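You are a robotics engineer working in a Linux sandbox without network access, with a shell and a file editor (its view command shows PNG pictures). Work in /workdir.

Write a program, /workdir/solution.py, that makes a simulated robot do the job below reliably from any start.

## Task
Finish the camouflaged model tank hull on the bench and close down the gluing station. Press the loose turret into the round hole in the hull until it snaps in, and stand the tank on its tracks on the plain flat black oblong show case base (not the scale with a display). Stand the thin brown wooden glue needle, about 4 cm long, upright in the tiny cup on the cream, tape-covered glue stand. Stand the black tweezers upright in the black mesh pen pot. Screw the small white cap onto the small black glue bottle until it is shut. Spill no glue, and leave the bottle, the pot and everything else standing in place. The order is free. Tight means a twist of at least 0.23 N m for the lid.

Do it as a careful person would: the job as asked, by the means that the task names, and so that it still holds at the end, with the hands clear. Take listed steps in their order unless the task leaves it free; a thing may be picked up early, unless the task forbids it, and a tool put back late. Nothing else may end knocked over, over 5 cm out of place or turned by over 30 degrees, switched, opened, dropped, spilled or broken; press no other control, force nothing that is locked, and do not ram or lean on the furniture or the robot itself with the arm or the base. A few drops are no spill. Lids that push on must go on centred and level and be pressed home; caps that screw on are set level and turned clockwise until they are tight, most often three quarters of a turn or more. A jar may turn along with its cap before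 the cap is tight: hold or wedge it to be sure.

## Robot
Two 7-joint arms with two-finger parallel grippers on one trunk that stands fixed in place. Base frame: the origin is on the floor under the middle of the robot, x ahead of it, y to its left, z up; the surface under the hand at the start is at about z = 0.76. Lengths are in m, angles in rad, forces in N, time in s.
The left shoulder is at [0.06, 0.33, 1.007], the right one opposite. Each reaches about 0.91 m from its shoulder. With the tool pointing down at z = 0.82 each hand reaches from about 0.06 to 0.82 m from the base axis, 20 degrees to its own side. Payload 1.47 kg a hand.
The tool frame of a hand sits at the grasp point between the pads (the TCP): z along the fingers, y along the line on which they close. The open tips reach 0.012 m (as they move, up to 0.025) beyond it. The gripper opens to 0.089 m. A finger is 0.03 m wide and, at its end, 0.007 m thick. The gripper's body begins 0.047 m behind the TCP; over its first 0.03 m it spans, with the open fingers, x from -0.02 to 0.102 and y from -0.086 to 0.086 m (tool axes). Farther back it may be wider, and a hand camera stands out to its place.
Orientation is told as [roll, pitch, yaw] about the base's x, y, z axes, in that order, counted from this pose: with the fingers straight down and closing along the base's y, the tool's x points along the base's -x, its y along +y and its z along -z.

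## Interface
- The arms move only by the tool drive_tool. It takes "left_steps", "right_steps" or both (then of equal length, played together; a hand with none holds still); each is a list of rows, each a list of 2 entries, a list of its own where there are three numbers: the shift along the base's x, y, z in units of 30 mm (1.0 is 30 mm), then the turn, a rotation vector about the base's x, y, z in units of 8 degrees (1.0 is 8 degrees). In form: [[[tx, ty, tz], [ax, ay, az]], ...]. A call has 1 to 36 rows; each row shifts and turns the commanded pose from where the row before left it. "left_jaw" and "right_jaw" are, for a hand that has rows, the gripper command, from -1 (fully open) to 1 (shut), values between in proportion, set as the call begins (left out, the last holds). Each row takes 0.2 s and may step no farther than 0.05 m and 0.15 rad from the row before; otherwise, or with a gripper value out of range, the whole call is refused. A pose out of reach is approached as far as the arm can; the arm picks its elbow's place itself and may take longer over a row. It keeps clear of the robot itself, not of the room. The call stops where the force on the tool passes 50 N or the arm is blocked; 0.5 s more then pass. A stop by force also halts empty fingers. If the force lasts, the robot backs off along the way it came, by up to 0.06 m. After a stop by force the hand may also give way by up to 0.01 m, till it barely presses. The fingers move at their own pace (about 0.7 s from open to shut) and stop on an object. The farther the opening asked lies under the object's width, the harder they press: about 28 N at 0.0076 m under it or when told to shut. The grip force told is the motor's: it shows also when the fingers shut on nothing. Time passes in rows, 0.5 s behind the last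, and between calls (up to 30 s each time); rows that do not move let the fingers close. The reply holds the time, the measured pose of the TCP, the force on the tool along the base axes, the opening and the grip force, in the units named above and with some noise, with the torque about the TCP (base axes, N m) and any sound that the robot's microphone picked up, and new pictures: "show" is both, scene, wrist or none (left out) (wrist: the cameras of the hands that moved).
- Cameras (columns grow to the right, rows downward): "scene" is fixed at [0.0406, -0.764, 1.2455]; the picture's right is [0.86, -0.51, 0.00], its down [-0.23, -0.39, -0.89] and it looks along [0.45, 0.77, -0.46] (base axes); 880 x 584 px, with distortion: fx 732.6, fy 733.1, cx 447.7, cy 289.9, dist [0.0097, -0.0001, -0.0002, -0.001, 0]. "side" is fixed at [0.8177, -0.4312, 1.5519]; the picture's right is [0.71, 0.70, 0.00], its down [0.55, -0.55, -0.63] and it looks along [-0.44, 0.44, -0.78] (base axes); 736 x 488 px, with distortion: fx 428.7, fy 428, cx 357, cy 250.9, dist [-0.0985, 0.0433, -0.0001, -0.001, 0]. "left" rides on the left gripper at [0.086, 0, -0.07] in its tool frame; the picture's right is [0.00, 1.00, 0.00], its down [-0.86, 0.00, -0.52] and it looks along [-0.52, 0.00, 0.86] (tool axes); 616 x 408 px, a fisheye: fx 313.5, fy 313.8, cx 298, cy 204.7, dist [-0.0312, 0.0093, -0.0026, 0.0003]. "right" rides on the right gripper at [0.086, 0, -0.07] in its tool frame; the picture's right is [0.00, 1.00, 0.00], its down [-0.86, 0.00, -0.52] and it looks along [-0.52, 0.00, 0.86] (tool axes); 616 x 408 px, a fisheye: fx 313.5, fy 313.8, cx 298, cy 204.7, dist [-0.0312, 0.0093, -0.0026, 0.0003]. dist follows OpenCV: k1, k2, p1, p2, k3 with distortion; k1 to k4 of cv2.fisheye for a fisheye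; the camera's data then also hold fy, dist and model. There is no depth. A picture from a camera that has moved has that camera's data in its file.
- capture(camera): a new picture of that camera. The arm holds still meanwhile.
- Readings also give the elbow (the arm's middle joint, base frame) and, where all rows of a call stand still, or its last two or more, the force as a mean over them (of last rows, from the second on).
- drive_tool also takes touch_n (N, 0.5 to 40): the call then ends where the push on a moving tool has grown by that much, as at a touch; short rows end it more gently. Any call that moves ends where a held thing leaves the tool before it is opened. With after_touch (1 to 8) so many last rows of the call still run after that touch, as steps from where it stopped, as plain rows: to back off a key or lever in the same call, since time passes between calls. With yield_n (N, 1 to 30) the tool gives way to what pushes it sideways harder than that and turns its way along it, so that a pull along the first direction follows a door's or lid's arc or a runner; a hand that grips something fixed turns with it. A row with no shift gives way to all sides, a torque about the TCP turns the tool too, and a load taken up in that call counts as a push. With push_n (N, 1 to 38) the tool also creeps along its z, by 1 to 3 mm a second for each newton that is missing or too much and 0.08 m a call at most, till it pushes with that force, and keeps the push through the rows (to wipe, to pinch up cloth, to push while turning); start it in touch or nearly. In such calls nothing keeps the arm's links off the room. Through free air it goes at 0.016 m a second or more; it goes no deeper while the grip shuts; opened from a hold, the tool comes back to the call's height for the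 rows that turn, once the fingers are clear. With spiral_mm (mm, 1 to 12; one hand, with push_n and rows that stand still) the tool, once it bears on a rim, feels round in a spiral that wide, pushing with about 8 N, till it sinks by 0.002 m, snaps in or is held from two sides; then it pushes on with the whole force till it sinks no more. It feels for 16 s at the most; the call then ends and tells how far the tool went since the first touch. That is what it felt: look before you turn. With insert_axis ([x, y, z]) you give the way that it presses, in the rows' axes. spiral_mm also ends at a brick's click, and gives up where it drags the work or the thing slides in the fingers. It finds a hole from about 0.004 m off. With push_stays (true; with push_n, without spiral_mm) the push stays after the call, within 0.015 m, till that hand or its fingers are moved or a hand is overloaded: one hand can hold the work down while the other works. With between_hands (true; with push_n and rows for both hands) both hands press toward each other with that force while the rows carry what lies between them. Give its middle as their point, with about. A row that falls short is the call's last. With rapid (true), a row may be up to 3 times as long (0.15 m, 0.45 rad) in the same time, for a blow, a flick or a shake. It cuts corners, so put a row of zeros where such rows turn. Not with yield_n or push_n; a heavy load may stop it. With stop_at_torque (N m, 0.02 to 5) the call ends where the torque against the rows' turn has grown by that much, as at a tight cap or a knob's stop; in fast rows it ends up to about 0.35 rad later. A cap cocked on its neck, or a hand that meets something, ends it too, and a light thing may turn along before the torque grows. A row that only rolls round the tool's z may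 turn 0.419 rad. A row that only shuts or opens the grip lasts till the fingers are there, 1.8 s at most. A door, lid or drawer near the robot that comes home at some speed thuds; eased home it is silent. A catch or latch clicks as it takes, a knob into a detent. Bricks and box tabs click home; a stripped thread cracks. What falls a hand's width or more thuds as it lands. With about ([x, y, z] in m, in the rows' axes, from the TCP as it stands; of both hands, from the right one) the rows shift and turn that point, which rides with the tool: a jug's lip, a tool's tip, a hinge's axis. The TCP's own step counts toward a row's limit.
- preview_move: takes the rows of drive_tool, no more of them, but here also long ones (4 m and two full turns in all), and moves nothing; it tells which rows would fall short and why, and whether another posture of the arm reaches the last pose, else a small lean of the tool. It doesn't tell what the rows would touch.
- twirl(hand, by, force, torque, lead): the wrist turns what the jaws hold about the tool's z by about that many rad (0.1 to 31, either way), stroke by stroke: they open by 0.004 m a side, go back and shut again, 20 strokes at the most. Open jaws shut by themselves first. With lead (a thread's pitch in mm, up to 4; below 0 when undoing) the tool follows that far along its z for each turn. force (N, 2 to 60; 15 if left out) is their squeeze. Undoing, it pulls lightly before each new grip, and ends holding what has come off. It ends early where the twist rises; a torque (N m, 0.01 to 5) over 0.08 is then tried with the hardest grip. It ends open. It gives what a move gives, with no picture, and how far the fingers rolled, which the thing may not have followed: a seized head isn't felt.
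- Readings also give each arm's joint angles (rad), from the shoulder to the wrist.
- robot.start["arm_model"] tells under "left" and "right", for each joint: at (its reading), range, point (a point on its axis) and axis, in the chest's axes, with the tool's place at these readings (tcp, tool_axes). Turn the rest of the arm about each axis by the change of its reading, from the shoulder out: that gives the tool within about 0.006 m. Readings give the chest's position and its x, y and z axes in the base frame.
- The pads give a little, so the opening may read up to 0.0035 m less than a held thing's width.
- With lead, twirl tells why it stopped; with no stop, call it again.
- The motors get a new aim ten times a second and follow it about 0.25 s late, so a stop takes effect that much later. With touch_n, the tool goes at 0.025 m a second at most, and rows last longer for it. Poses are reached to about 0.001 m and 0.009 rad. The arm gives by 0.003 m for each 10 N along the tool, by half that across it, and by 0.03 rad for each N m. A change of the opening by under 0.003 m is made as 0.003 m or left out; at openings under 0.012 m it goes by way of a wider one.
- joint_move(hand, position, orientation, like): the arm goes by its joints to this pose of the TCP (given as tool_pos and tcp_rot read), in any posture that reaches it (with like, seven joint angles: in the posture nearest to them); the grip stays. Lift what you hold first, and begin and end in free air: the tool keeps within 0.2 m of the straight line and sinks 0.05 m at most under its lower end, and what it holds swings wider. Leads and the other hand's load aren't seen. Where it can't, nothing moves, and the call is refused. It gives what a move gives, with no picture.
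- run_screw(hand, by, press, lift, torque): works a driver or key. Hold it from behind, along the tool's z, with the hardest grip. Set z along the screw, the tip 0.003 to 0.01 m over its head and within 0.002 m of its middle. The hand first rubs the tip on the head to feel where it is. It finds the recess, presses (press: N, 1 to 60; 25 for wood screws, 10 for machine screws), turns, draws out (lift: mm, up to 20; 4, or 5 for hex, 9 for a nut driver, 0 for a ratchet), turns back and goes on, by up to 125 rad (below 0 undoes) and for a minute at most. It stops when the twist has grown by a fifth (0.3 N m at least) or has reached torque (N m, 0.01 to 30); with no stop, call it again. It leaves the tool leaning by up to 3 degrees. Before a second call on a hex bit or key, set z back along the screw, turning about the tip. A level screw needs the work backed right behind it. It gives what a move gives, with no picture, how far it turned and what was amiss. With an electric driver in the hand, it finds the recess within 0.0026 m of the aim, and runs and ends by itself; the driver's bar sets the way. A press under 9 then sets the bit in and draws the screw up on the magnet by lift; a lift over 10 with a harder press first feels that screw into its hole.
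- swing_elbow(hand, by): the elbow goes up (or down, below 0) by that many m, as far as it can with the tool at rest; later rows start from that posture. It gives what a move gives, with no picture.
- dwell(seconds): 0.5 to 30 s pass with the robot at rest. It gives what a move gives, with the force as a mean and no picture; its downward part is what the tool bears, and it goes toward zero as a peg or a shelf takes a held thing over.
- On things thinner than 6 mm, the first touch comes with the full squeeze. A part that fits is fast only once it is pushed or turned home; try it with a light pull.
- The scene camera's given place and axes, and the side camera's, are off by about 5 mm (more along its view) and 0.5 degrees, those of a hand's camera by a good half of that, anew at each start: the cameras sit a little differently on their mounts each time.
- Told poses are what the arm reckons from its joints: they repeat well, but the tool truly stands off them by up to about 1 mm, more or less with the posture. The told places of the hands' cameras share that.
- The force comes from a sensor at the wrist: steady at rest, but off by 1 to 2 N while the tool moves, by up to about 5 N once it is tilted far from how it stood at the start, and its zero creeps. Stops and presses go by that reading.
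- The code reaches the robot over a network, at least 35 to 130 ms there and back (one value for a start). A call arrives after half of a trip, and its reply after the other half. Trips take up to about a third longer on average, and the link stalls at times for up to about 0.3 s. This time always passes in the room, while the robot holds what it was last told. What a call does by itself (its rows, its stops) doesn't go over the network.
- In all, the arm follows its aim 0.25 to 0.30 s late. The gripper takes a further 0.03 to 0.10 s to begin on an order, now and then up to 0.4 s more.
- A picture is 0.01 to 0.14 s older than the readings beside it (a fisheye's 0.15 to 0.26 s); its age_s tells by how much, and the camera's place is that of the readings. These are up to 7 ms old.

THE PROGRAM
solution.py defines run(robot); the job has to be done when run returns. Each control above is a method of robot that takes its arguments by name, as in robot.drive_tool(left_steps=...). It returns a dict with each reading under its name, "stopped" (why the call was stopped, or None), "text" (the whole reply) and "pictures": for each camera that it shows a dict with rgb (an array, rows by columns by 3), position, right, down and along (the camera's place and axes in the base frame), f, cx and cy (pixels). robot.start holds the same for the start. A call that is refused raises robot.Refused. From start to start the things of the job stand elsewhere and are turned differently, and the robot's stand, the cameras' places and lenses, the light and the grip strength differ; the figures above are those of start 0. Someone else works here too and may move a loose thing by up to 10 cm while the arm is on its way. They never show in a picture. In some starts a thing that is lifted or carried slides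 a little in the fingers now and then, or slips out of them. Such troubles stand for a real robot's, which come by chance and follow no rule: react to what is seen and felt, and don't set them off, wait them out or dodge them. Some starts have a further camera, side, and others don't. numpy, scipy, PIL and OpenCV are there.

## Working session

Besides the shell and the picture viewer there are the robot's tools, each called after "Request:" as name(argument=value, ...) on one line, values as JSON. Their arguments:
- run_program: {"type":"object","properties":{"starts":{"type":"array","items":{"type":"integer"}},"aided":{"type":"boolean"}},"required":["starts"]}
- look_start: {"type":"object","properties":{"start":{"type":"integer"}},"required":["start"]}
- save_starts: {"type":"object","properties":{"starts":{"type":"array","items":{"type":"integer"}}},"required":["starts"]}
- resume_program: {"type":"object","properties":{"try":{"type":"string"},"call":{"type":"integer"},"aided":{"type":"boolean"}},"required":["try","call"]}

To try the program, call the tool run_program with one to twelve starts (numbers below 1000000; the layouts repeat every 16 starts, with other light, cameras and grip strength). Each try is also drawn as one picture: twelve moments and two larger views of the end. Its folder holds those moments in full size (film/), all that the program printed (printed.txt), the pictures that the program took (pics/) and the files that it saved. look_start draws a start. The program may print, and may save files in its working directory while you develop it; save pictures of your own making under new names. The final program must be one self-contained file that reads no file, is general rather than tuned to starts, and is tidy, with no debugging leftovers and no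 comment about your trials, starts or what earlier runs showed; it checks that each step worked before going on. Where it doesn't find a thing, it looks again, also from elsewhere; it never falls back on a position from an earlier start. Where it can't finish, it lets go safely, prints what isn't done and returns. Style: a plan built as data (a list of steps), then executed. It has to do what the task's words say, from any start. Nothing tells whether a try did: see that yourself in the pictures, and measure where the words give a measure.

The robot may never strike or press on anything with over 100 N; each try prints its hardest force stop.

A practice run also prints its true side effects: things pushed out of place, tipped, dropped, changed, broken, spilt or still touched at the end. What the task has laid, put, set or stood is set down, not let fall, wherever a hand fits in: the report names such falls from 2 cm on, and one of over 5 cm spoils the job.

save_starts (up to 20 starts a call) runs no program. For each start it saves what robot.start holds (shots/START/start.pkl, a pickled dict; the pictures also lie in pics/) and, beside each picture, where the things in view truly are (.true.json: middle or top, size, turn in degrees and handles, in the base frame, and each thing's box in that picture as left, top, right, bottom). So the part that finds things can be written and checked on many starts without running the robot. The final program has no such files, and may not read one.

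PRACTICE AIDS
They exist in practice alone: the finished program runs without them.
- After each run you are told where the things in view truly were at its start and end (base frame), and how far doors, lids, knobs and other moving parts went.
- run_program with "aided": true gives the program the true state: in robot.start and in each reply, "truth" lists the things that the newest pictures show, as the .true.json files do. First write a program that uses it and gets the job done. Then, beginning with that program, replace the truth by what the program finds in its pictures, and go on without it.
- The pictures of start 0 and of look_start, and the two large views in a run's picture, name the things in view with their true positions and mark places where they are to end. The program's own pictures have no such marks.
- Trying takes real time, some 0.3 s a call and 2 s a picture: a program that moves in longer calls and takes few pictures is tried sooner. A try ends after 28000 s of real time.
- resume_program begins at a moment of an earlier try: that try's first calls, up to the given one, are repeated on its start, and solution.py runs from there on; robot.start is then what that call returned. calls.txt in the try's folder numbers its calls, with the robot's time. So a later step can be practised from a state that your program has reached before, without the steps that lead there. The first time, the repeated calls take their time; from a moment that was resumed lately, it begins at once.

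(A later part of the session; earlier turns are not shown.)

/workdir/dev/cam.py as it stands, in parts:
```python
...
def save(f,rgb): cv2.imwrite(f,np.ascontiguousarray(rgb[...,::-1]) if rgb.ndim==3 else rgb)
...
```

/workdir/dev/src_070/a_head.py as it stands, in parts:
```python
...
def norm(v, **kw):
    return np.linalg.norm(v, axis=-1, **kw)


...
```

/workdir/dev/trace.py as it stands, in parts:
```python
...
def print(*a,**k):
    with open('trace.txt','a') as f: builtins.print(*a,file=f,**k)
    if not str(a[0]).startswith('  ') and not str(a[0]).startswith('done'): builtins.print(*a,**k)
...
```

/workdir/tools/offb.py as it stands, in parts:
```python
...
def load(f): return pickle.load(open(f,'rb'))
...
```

View /workdir/view/show.png

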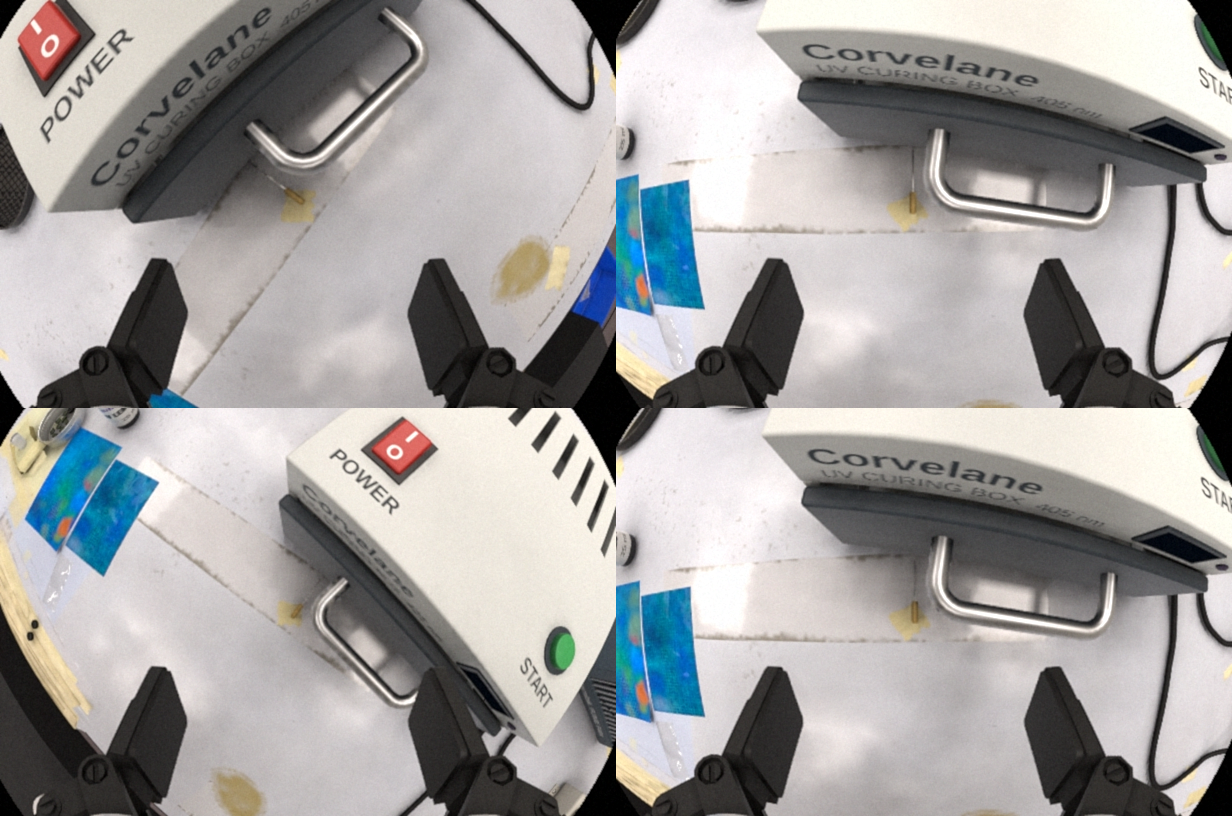

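```bash
cd /workdir; cmp solution.py dev/solution_070.py && echo same; ls runs | tail -15; ls runs/070_start75 runs/070_start75/film; ls runs/070_start75/pics | tail -12; cat runs/070_start75/printed.txt; echo ----; cat runs/070_start84/printed.txt; cat dev/p1.py
```

```text
same
069_start52
069_start62
069_start70
070_start74
070_start75
070_start76
070_start77
070_start78
070_start79
070_start80
070_start81
070_start82
070_start83
070_start84
070_start85
runs/070_start75:
calls.txt
film
film.png
pics
printed.txt
solution.py

runs/070_start75/film:
00_0s.png
01_22s.png
02_49s.png
03_85s.png
04_112s.png
05_142s.png
06_192s.png
07_241s.png
08_299s.png
09_355s.png
10_439s.png
11_525s.png
287_left.json
287_left.png
312_left.json
312_left.png
318_left.json
318_left.png
325_right.json
325_right.png
329_right.json
329_right.png
345_right.json
345_right.png
done: set the cap on the bottle
done: screw the cap tight
done: stand the tweezers in the pen pot
done: stand the needle in the glue cup
done: set the turret into the hull
done: press the turret home
done: stand the tank on the show case base
----
done: set the cap on the bottle
done: screw the cap tight
done: stand the tweezers in the pen pot
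done: stand the needle in the glue cup
done: set the turret into the hull
done: press the turret home
done: stand the tank on the show case base
import json,glob,numpy as np,cv2,sys
d=sys.argv[1]; C={}
for l in open(d+'/calls.txt'):
    t=l.split(); C[int(t[0])]=t[1]
for f in sorted(glob.glob(d+'/pics/*.json')):
    j=json.load(open(f)); n=f.split('/')[-1][:-5]
    if 'position' in j and j['position'][2]<1.0: print(n,C.get(int(n.split('_')[0])),np.round(j['position'],3),end=' | ')
```

```bash
cd /workdir; export OMP_NUM_THREADS=1; python3 dev/p1.py runs/070_start75 | tail -60; echo; python3 dev/p1.py runs/070_start84 | tail -60
```

```text
061_right 99.1 [ 0.478 -0.219  0.96 ] | 069_right 117.1 [ 0.247 -0.126  0.931] | 074_right 129.1 [ 0.479 -0.219  0.956] | 101_right 192.3 [ 0.251 -0.124  0.989] | 113_left 209.1 [ 0.25  -0.124  0.981] | 154_left 270.9 [ 0.25  -0.124  0.989] | 164_right 299.4 [ 0.244 -0.297  0.93 ] | 171_right 310.8 [ 0.637 -0.227  0.974] | 181_right 323.5 [ 0.245 -0.299  0.93 ] | 212_left 374.0 [0.26  0.122 0.93 ] | 221_right 387.0 [ 0.331 -0.041  0.95 ] | 225_right 393.6 [0.262 0.124 0.931] | 241_right 418.8 [ 0.333 -0.041  0.966] | 247_left 427.5 [0.61  0.266 0.934] | 254_left 442.4 [0.328 0.085 0.931] | 261_left 449.6 [0.61  0.267 0.934] | 281_left 481.1 [0.331 0.087 0.943] | 287_left 492.2 [0.33  0.087 0.929] | 312_left None [0.333 0.086 0.944] | 318_left None [0.332 0.086 0.93 ] | 325_right None [0.26  0.242 0.931] | 329_right None [0.331 0.083 0.931] | 345_right None [0.257 0.244 0.956] | 
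064_right 108.1 [ 0.531 -0.218  0.93 ] | 074_right 126.6 [ 0.546 -0.17   0.931] | 079_right 132.2 [ 0.531 -0.219  0.956] | 113_right 197.2 [ 0.548 -0.167  0.988] | 120_left 206.8 [ 0.547 -0.168  0.98 ] | 161_left 275.5 [ 0.548 -0.168  0.989] | 168_right 296.7 [ 0.317 -0.26   0.93 ] | 175_right 307.7 [ 0.637 -0.192  0.975] | 184_right 319.1 [ 0.317 -0.262  0.931] | 216_left 371.3 [0.309 0.125 0.931] | 223_right 387.3 [ 0.381 -0.04   0.949] | 227_right 393.0 [0.31  0.125 0.93 ] | 243_right 423.0 [ 0.383 -0.041  0.966] | 250_left 434.4 [0.66  0.268 0.934] | 259_left 448.3 [0.408 0.099 0.93 ] | 263_left 456.0 [0.661 0.266 0.934] | 282_left 483.6 [0.41  0.1   0.943] | 289_right 494.6 [0.409 0.099 0.929] | 313_right 534.6 [0.412 0.1   0.945] | 320_left None [0.41 0.1  0.93] | 331_left None [0.377 0.222 0.93 ] | 341_left None [0.412 0.1   0.93 ] | 356_left None [0.381 0.221 0.956] | 
```

```bash
cd /workdir; python3 - <<'E'
from PIL import Image
a=Image.open('runs/070_start75/pics/241_right.png').convert('RGB'); b=Image.open('runs/070_start84/pics/243_right.png').convert('RGB')
c=Image.open('runs/070_start75/film/11_525s.png').convert('RGB')
import glob
d=Image.open(sorted(glob.glob('runs/070_start84/film/11_*.png'))[0]).convert('RGB')
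print(a.size,c.size,d.size)
W=Image.new('RGB',(1760,584+583))
W.paste(a.resize((880,583)),(0,0));W.paste(b.resize((880,583)),(880,0));W.paste(c.resize((880,584)),(0,583));W.paste(d.resize((880,584)),(880,583))
W.save('/tmp/chk.png')
E
```

```text
(616, 408) (640, 400) (640, 400)
```

View /tmp/chk.png

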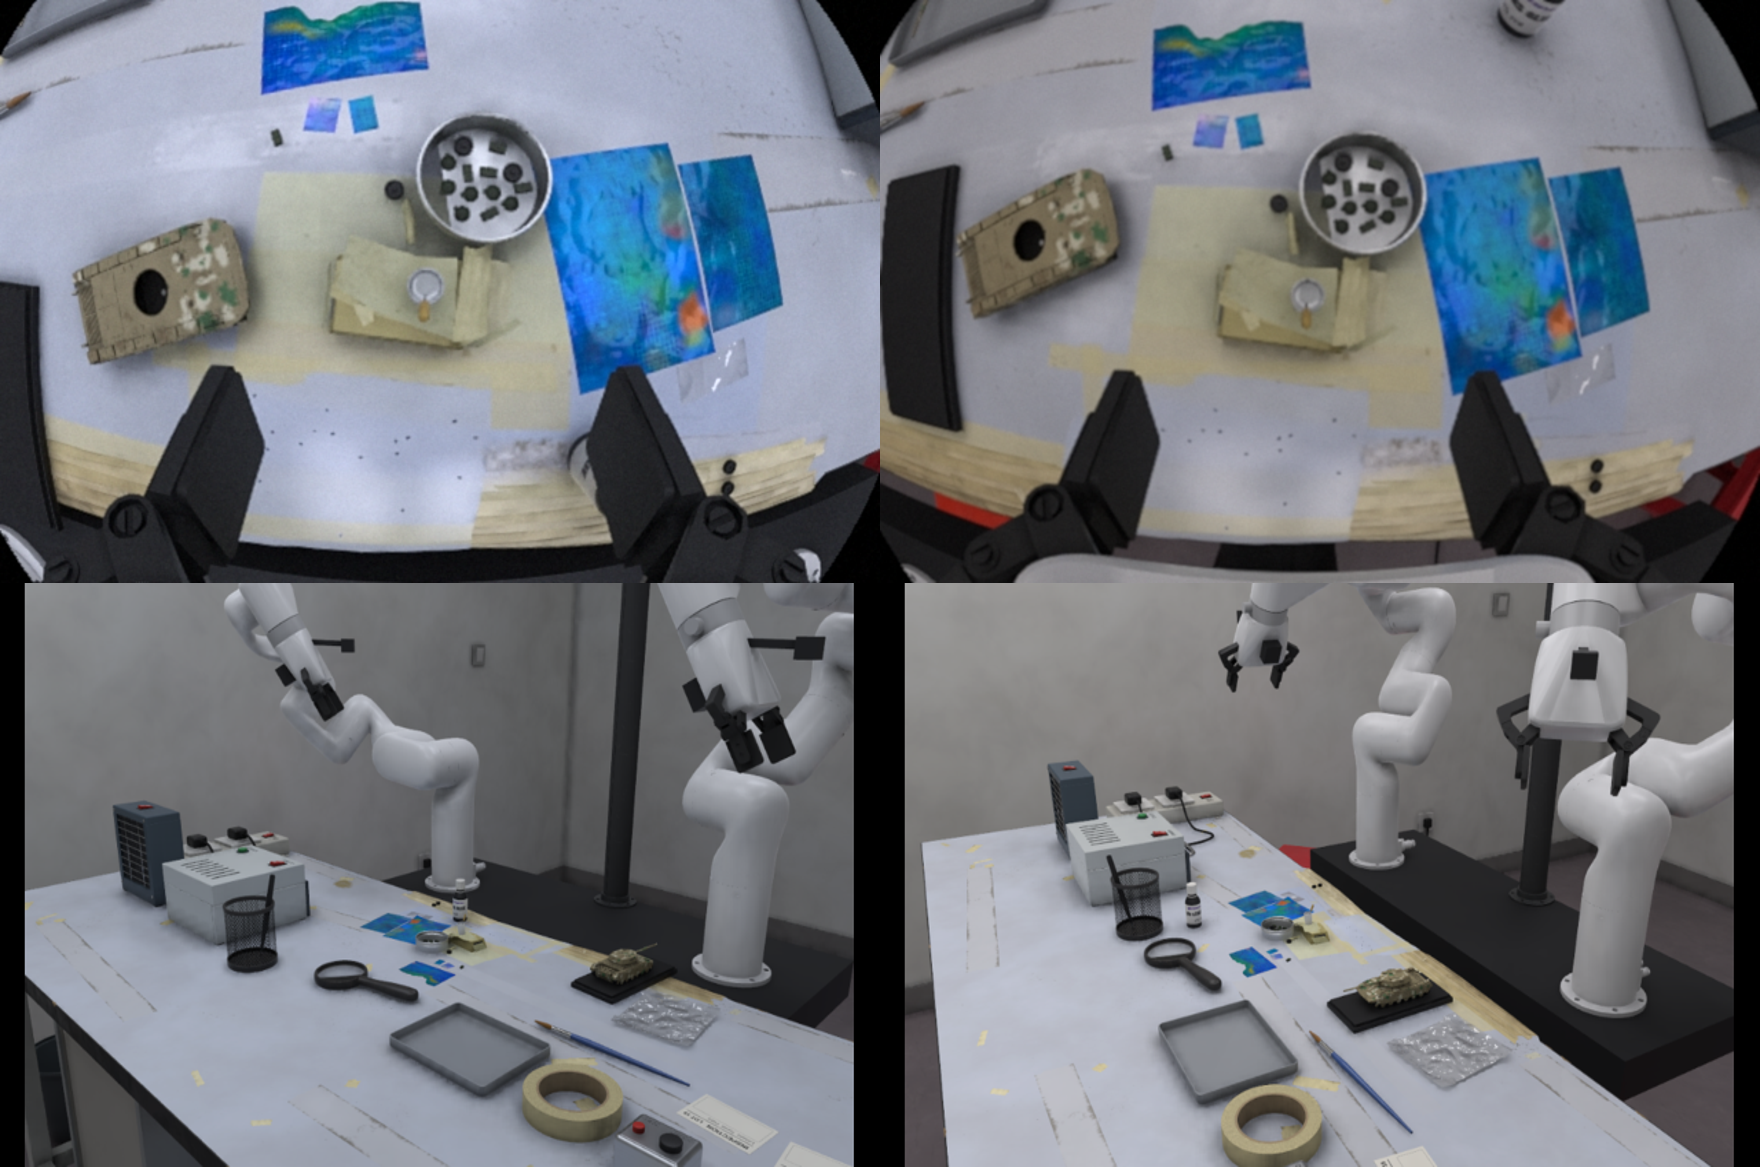

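```bash
cd /workdir; python3 - <<'E'
from PIL import Image
import json,glob,numpy as np,cv2
def crop(run,name,P,half=60):
    j=json.load(open(f'{run}/pics/{name}.json')); im=Image.open(f'{run}/pics/{name}.png').convert('RGB')
    d=np.array(P)-np.array(j['position']); v=np.array([d@np.array(j['right']),d@np.array(j['down']),d@np.array(j['along'])])
    th=np.arctan2(np.hypot(v[0],v[1]),v[2]); r=j.get('f',j.get('fx'))*th; n=np.hypot(v[0],v[1])
    u=j['cx']+r*v[0]/n; w=j['cy']+r*v[1]/n
    print(run,name,round(u),round(w))
    return im.crop((int(u-half),int(w-half),int(u+half),int(w+half))).resize((480,480),Image.LANCZOS)
W=Image.new('RGB',(1440,960))
for k,n in enumerate(['318_left','329_right','345_right']): W.paste(crop('runs/070_start75',n,(0.333,-0.041,0.79)),(480*k,0))
for k,n in enumerate(['320_left','341_left','356_left']): W.paste(crop('runs/070_start84',n,(0.383,-0.041,0.79)),(480*k,480))
W.save('/tmp/chk2.png')
E
```

```text
runs/070_start75 318_left 461 366
runs/070_start75 329_right 244 423
runs/070_start75 345_right 386 523
runs/070_start84 320_left 438 412
runs/070_start84 341_left 430 -9
runs/070_start84 356_left 301 520
```

View /tmp/chk2.png

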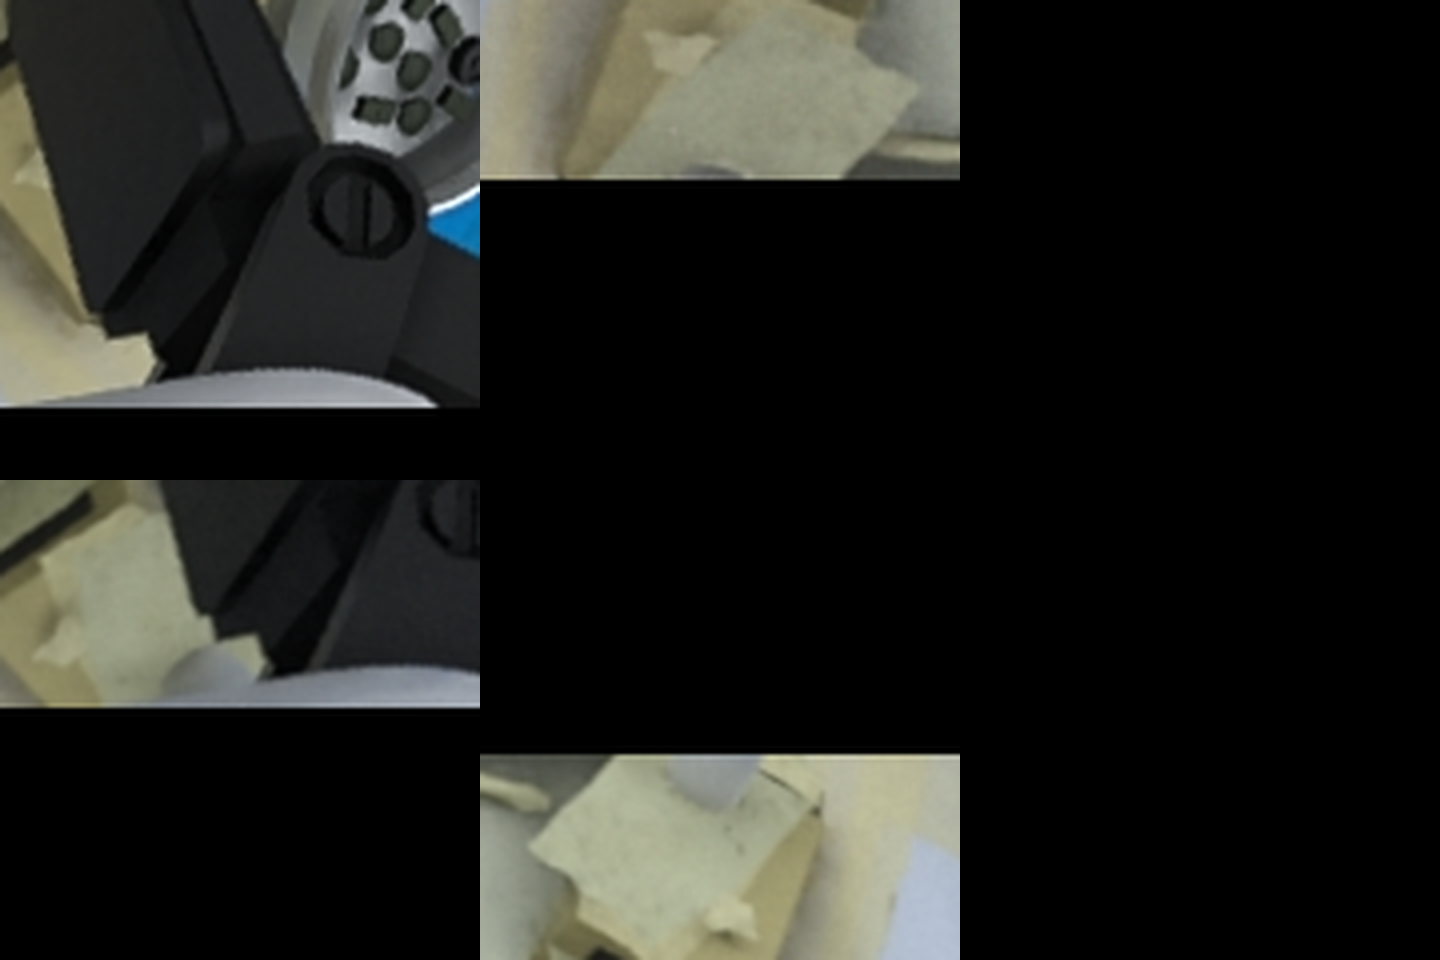

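```bash
cd /workdir; python3 - <<'E'
from PIL import Image, ImageDraw
import json,glob,numpy as np
def px(j,P):
    d=np.array(P)-np.array(j['position']); v=np.array([d@np.array(j['right']),d@np.array(j['down']),d@np.array(j['along'])])
    th=np.arctan2(np.hypot(v[0],v[1]),v[2]); f=j.get('f',j.get('fx')); n=np.hypot(v[0],v[1])
    r=f*th if 'fish' in str(j.get('model','')) else f*np.tan(th)
    return j['cx']+r*v[0]/n, j['cy']+r*v[1]/n, np.linalg.norm(d)
for run,P in (('runs/070_start75',(0.333,-0.041,0.795)),('runs/070_start84',(0.383,-0.041,0.795))):
    for f in sorted(glob.glob(run+'/pics/*.json')):
        n=f.split('/')[-1][:-5]
        if int(n.split('_')[0])<240: continue
        j=json.load(open(f)); print(run,n,np.round(px(j,P),2))
    print(Image.open(run+'/film.png').size)
E
```

```text
runs/070_start75 241_right [2.9855e+02 2.0412e+02 1.7000e-01]
runs/070_start75 247_left [3.6260e+01 4.9449e+02 4.4000e-01]
runs/070_start75 254_left [3.0584e+02 4.3845e+02 1.9000e-01]
runs/070_start75 261_left [5.8427e+02 4.7048e+02 4.4000e-01]
runs/070_start75 281_left [4.5675e+02 3.6005e+02 2.0000e-01]
runs/070_start75 287_left [2.4272e+02 4.3581e+02 1.9000e-01]
runs/070_start75 312_left [4.5441e+02 3.5811e+02 2.0000e-01]
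runs/070_start75 318_left [4.6522e+02 3.7042e+02 1.9000e-01]
runs/070_start75 325_right [6.0611e+02 3.8193e+02 3.2000e-01]
runs/070_start75 329_right [2.4315e+02 4.2895e+02 1.8000e-01]
runs/070_start75 345_right [3.8666e+02 5.2723e+02 3.4000e-01]
(1280, 1000)
runs/070_start84 243_right [2.9996e+02 2.0520e+02 1.7000e-01]
runs/070_start84 250_left [6.8858e+02 1.8313e+02 4.4000e-01]
runs/070_start84 259_left [2.5192e+02 4.5449e+02 2.0000e-01]
runs/070_start84 263_left [5.8229e+02 4.7217e+02 4.4000e-01]
runs/070_start84 282_left [4.3347e+02 4.0319e+02 2.1000e-01]
runs/070_start84 289_right [ 4.2306e+02 -2.0970e+01  2.0000e-01]
runs/070_start84 313_right [4.979e+02 7.275e+01 2.100e-01]
runs/070_start84 320_left [4.4148e+02 4.1661e+02 2.0000e-01]
runs/070_start84 331_left [6.4226e+02 1.9523e+02 3.0000e-01]
runs/070_start84 341_left [ 4.3286e+02 -1.3610e+01  2.0000e-01]
runs/070_start84 356_left [3.0113e+02 5.2473e+02 3.1000e-01]
(1280, 1000)
```

View /workdir/runs/070_start75/film.png

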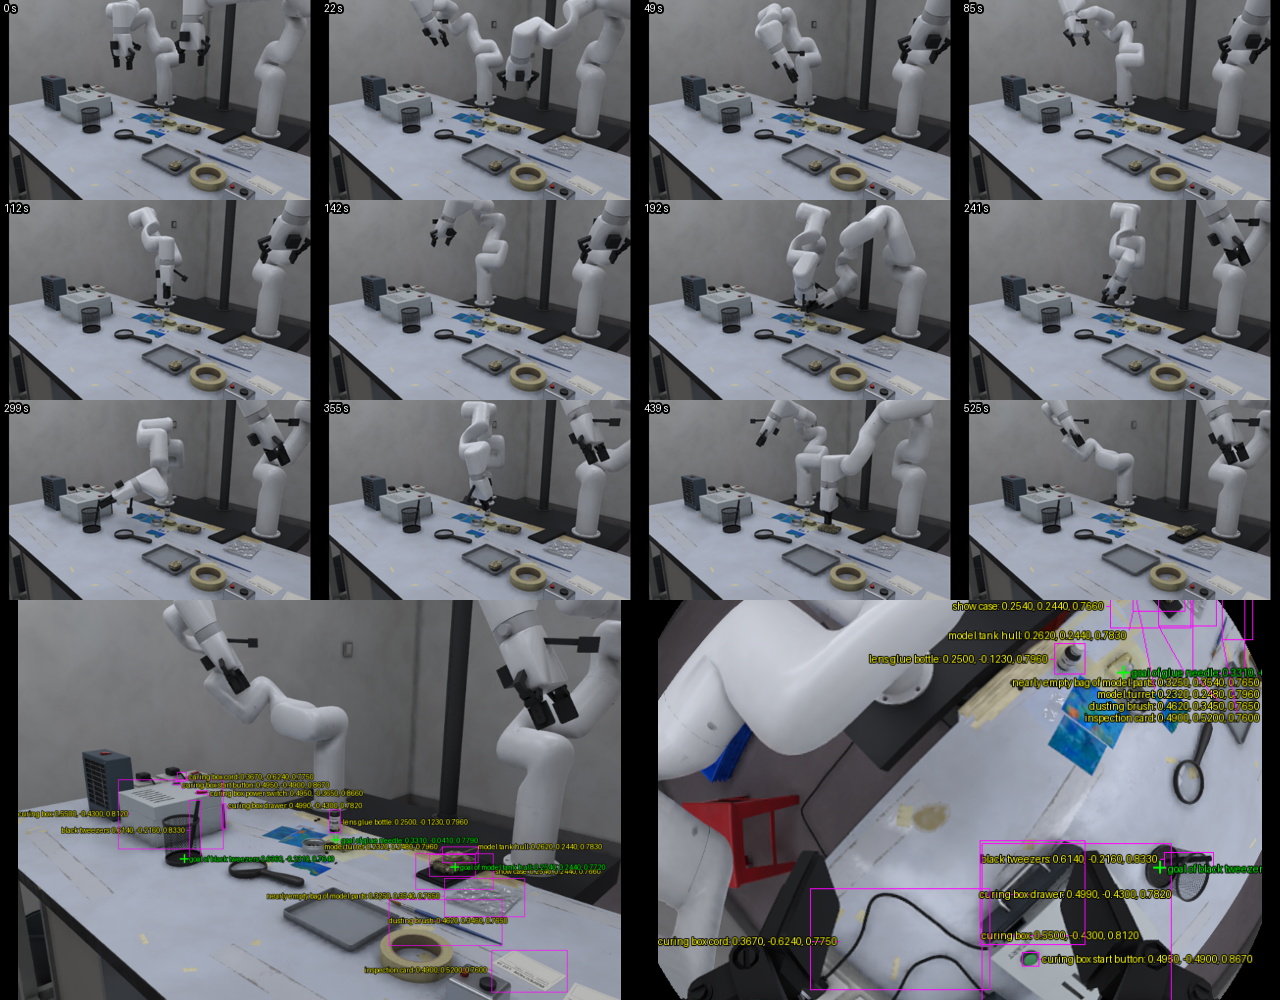

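```bash
cd /workdir; python3 - <<'E'
from PIL import Image
import glob
W=Image.new('RGB',(1500,1000))
def cr(f,u,v,h): return Image.open(f).convert('RGB').crop((u-h,v-h,u+h,v+h)).resize((500,500),Image.BICUBIC)
f75=sorted(glob.glob('runs/070_start75/film/*.png')); f84=sorted(glob.glob('runs/070_start84/film/*.png'))
u,v=int(455*640/880),int((930-583)*400/584)
W.paste(cr(f75[9],u,v,20),(0,0)); W.paste(cr(f75[11],u,v,20),(500,0)); W.paste(cr('runs/070_start75/pics/325_right.png',580,360,35),(1000,0))
u,v=int((1308-880)*640/880),int((918-583)*400/584)
W.paste(cr(f84[8],u,v,20),(0,500)); W.paste(cr(f84[11],u,v,20),(500,500)); W.paste(cr('runs/070_start84/pics/313_right.png',492,78,50),(1000,500))
W.save('/tmp/chk3.png'); print(f75[9],f84[8])
E
```

```text
runs/070_start75/film/09_355s.png runs/070_start84/film/08_289s.png
```

View /tmp/chk3.png

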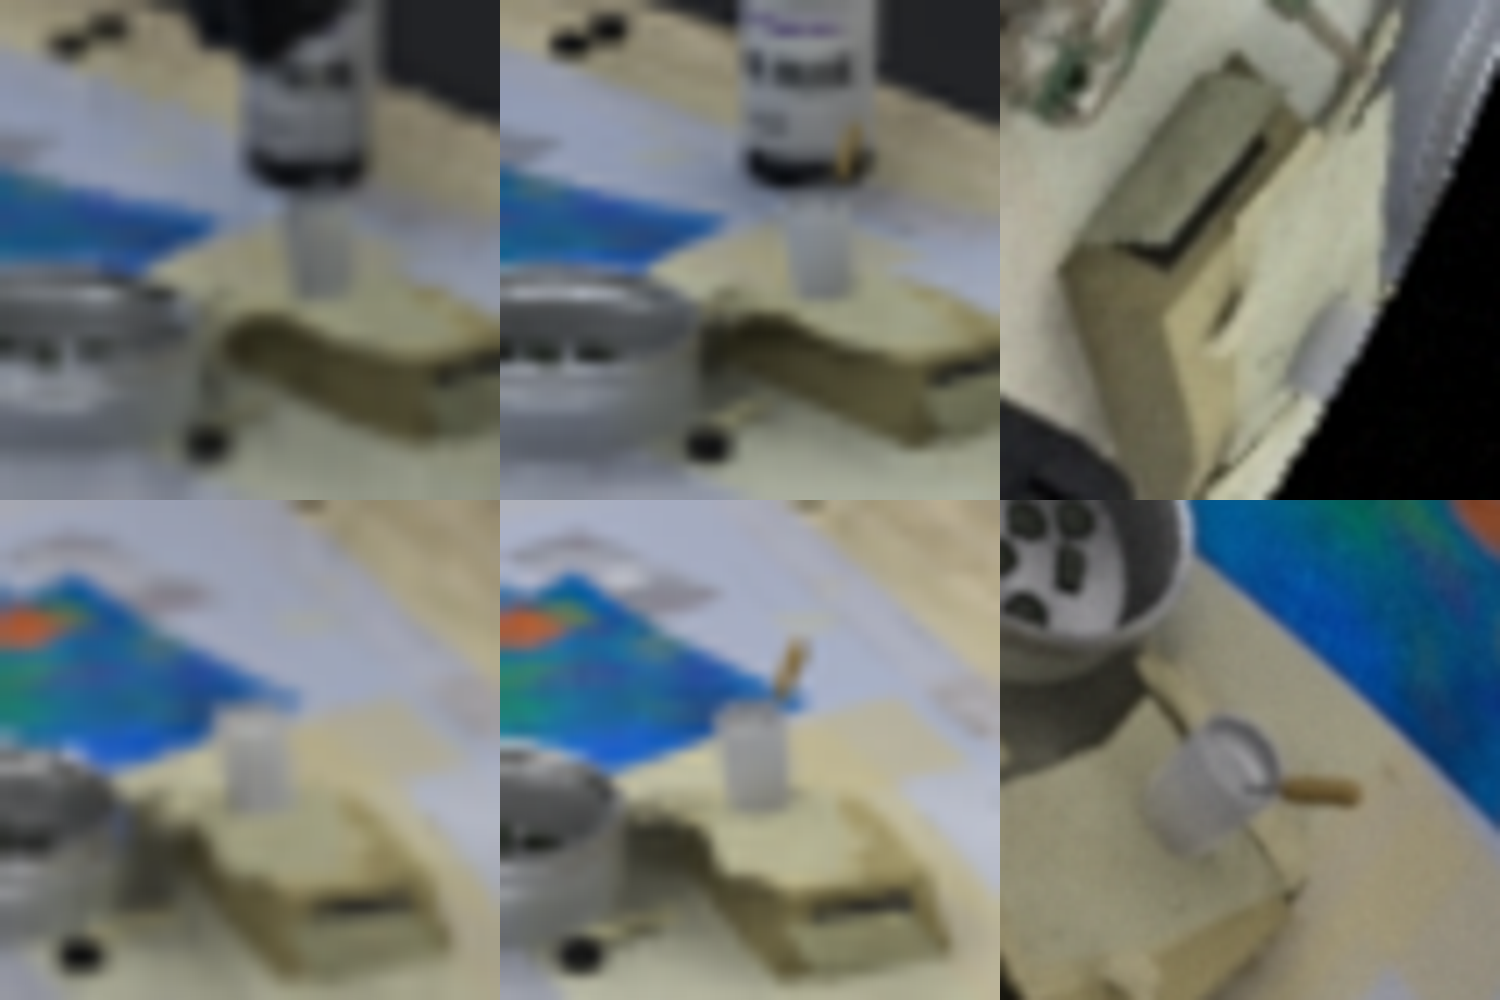

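```bash
cd /workdir; cat runs/070_start85/printed.txt; wc -l runs/070_start85/calls.txt; sed -n 195,330p runs/070_start85/calls.txt | cut -c1-220; wc -l src/*.py
```

```text
done: set the cap on the bottle
done: screw the cap tight
done: stand the tweezers in the pen pot
setback, stand the needle in the glue cup: the needle slipped out of the fingers
setback, stand the needle in the glue cup: no filled cup is to be seen
setback, stand the needle in the glue cup: nowhere to be seen: needle
done: set the turret into the hull
done: press the turret home
setback, stand the tank on the show case base: the tank slipped out of the fingers
setback, stand the tank on the show case base: no tank on its base is to be seen
done: stand the tank on the show case base
setback, stand the needle in the glue cup: no arm can get there
setback, stand the needle in the glue cup: the hand met something on its way down to the needle
setback, stand the needle in the glue cup: no arm can get there
setback, stand the needle in the glue cup: the right hand was stopped in row 1 (right hand): the force on the tool passed its limit at 50 N (the readings are from after the stop); the commanded pose is now the measured one
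setback, stand the needle in the glue cup: no arm can get there
setback, stand the needle in the glue cup: the hand met something on its way down to the needle
not done: stand the needle in the glue cup
753 runs/070_start85/calls.txt
195 350.4 s dwell
196 350.5 s capture
197 350.8 s preview_move
198 354.4 s drive_tool
199 354.8 s preview_move
200 358.8 s drive_tool
201 359.9 s dwell
202 360.0 s capture
203 360.4 s preview_move
204 364.5 s drive_tool
205 364.9 s preview_move
206 368.9 s drive_tool
207 369.8 s drive_tool
208 370.9 s dwell
209 371.0 s capture
210 373.3 s drive_tool
211 375.0 s joint_move
212 376.6 s joint_move
213 377.5 s drive_tool
214 377.7 s preview_move
215 380.1 s drive_tool
216 381.2 s dwell
217 381.4 s capture
218 381.6 s preview_move
219 385.6 s drive_tool
220 386.5 s drive_tool
221 387.6 s dwell
222 387.7 s capture
223 388.0 s preview_move
224 390.6 s drive_tool
225 391.7 s dwell
226 391.8 s capture
227 392.1 s preview_move
228 394.7 s drive_tool
229 395.8 s dwell
230 395.9 s capture
231 396.1 s preview_move
232 400.2 s drive_tool
233 401.3 s dwell
234 401.4 s capture
235 402.1 s preview_move
236 405.4 s drive_tool
237 405.6 s preview_move
238 408.1 s drive_tool
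239 409.2 s dwell
240 409.3 s capture
241 409.5 s preview_move
242 412.1 s drive_tool
243 413.3 s dwell
244 413.4 s capture
245 413.6 s preview_move
246 416.4 s drive_tool
247 417.6 s dwell
248 417.7 s capture
249 417.9 s preview_move
250 420.4 s drive_tool
251 421.5 s dwell
252 421.6 s capture
253 421.8 s preview_move
254 424.7 s drive_tool
255 425.8 s dwell
256 425.9 s capture
257 426.7 s preview_move
258 430.0 s drive_tool
259 432.2 s preview_move
260 437.4 s drive_tool
261 438.3 s drive_tool
262 439.4 s dwell
263 439.6 s capture
264 439.9 s preview_move
265 442.7 s drive_tool
266 443.8 s dwell
267 443.9 s capture
268 444.2 s preview_move
269 447.0 s drive_tool
270 448.1 s dwell
271 448.3 s capture
272 448.5 s preview_move
273 451.0 s drive_tool
274 452.1 s dwell
275 452.2 s capture
276 452.5 s preview_move
277 454.9 s drive_tool
278 456.0 s dwell
279 456.1 s capture
280 456.4 s preview_move
281 459.2 s drive_tool
282 460.3 s dwell
283 460.5 s capture
284 461.1 s preview_move
285 464.4 s drive_tool
286 464.6 s preview_move
287 467.1 s drive_tool
288 468.2 s dwell
289 468.3 s capture
290 468.5 s preview_move
291 471.8 s drive_tool
292 472.9 s dwell
293 473.0 s capture
294 473.2 s preview_move
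295 476.3 s drive_tool
296 477.4 s dwell
297 477.5 s capture
298 477.8 s preview_move
299 480.2 s drive_tool
300 481.3 s dwell
301 481.4 s capture
302 481.6 s preview_move
303 484.6 s drive_tool
304 485.8 s dwell
305 485.9 s capture
306 486.6 s preview_move
307 490.6 s drive_tool
308 492.9 s preview_move
309 495.4 s drive_tool
310 496.6 s dwell
311 496.7 s capture
312 496.9 s preview_move
313 499.5 s drive_tool
314 500.6 s dwell
315 500.7 s capture
316 501.0 s preview_move
317 503.4 s drive_tool
318 504.5 s dwell
319 504.7 s capture
320 504.9 s preview_move
321 507.4 s drive_tool
322 508.5 s dwell
323 508.6 s capture
324 508.9 s preview_move
325 511.7 s drive_tool
326 512.9 s dwell
327 513.0 s capture
328 513.6 s preview_move
329 516.5 s drive_tool
330 516.8 s preview_move
  121 src/a_head.py
  174 src/b_arm.py
  345 src/c_hand.py
  409 src/d2_eyes.py
   61 src/d_things.py
  177 src/e_bench.py
  536 src/f_job.py
 1823 total
```

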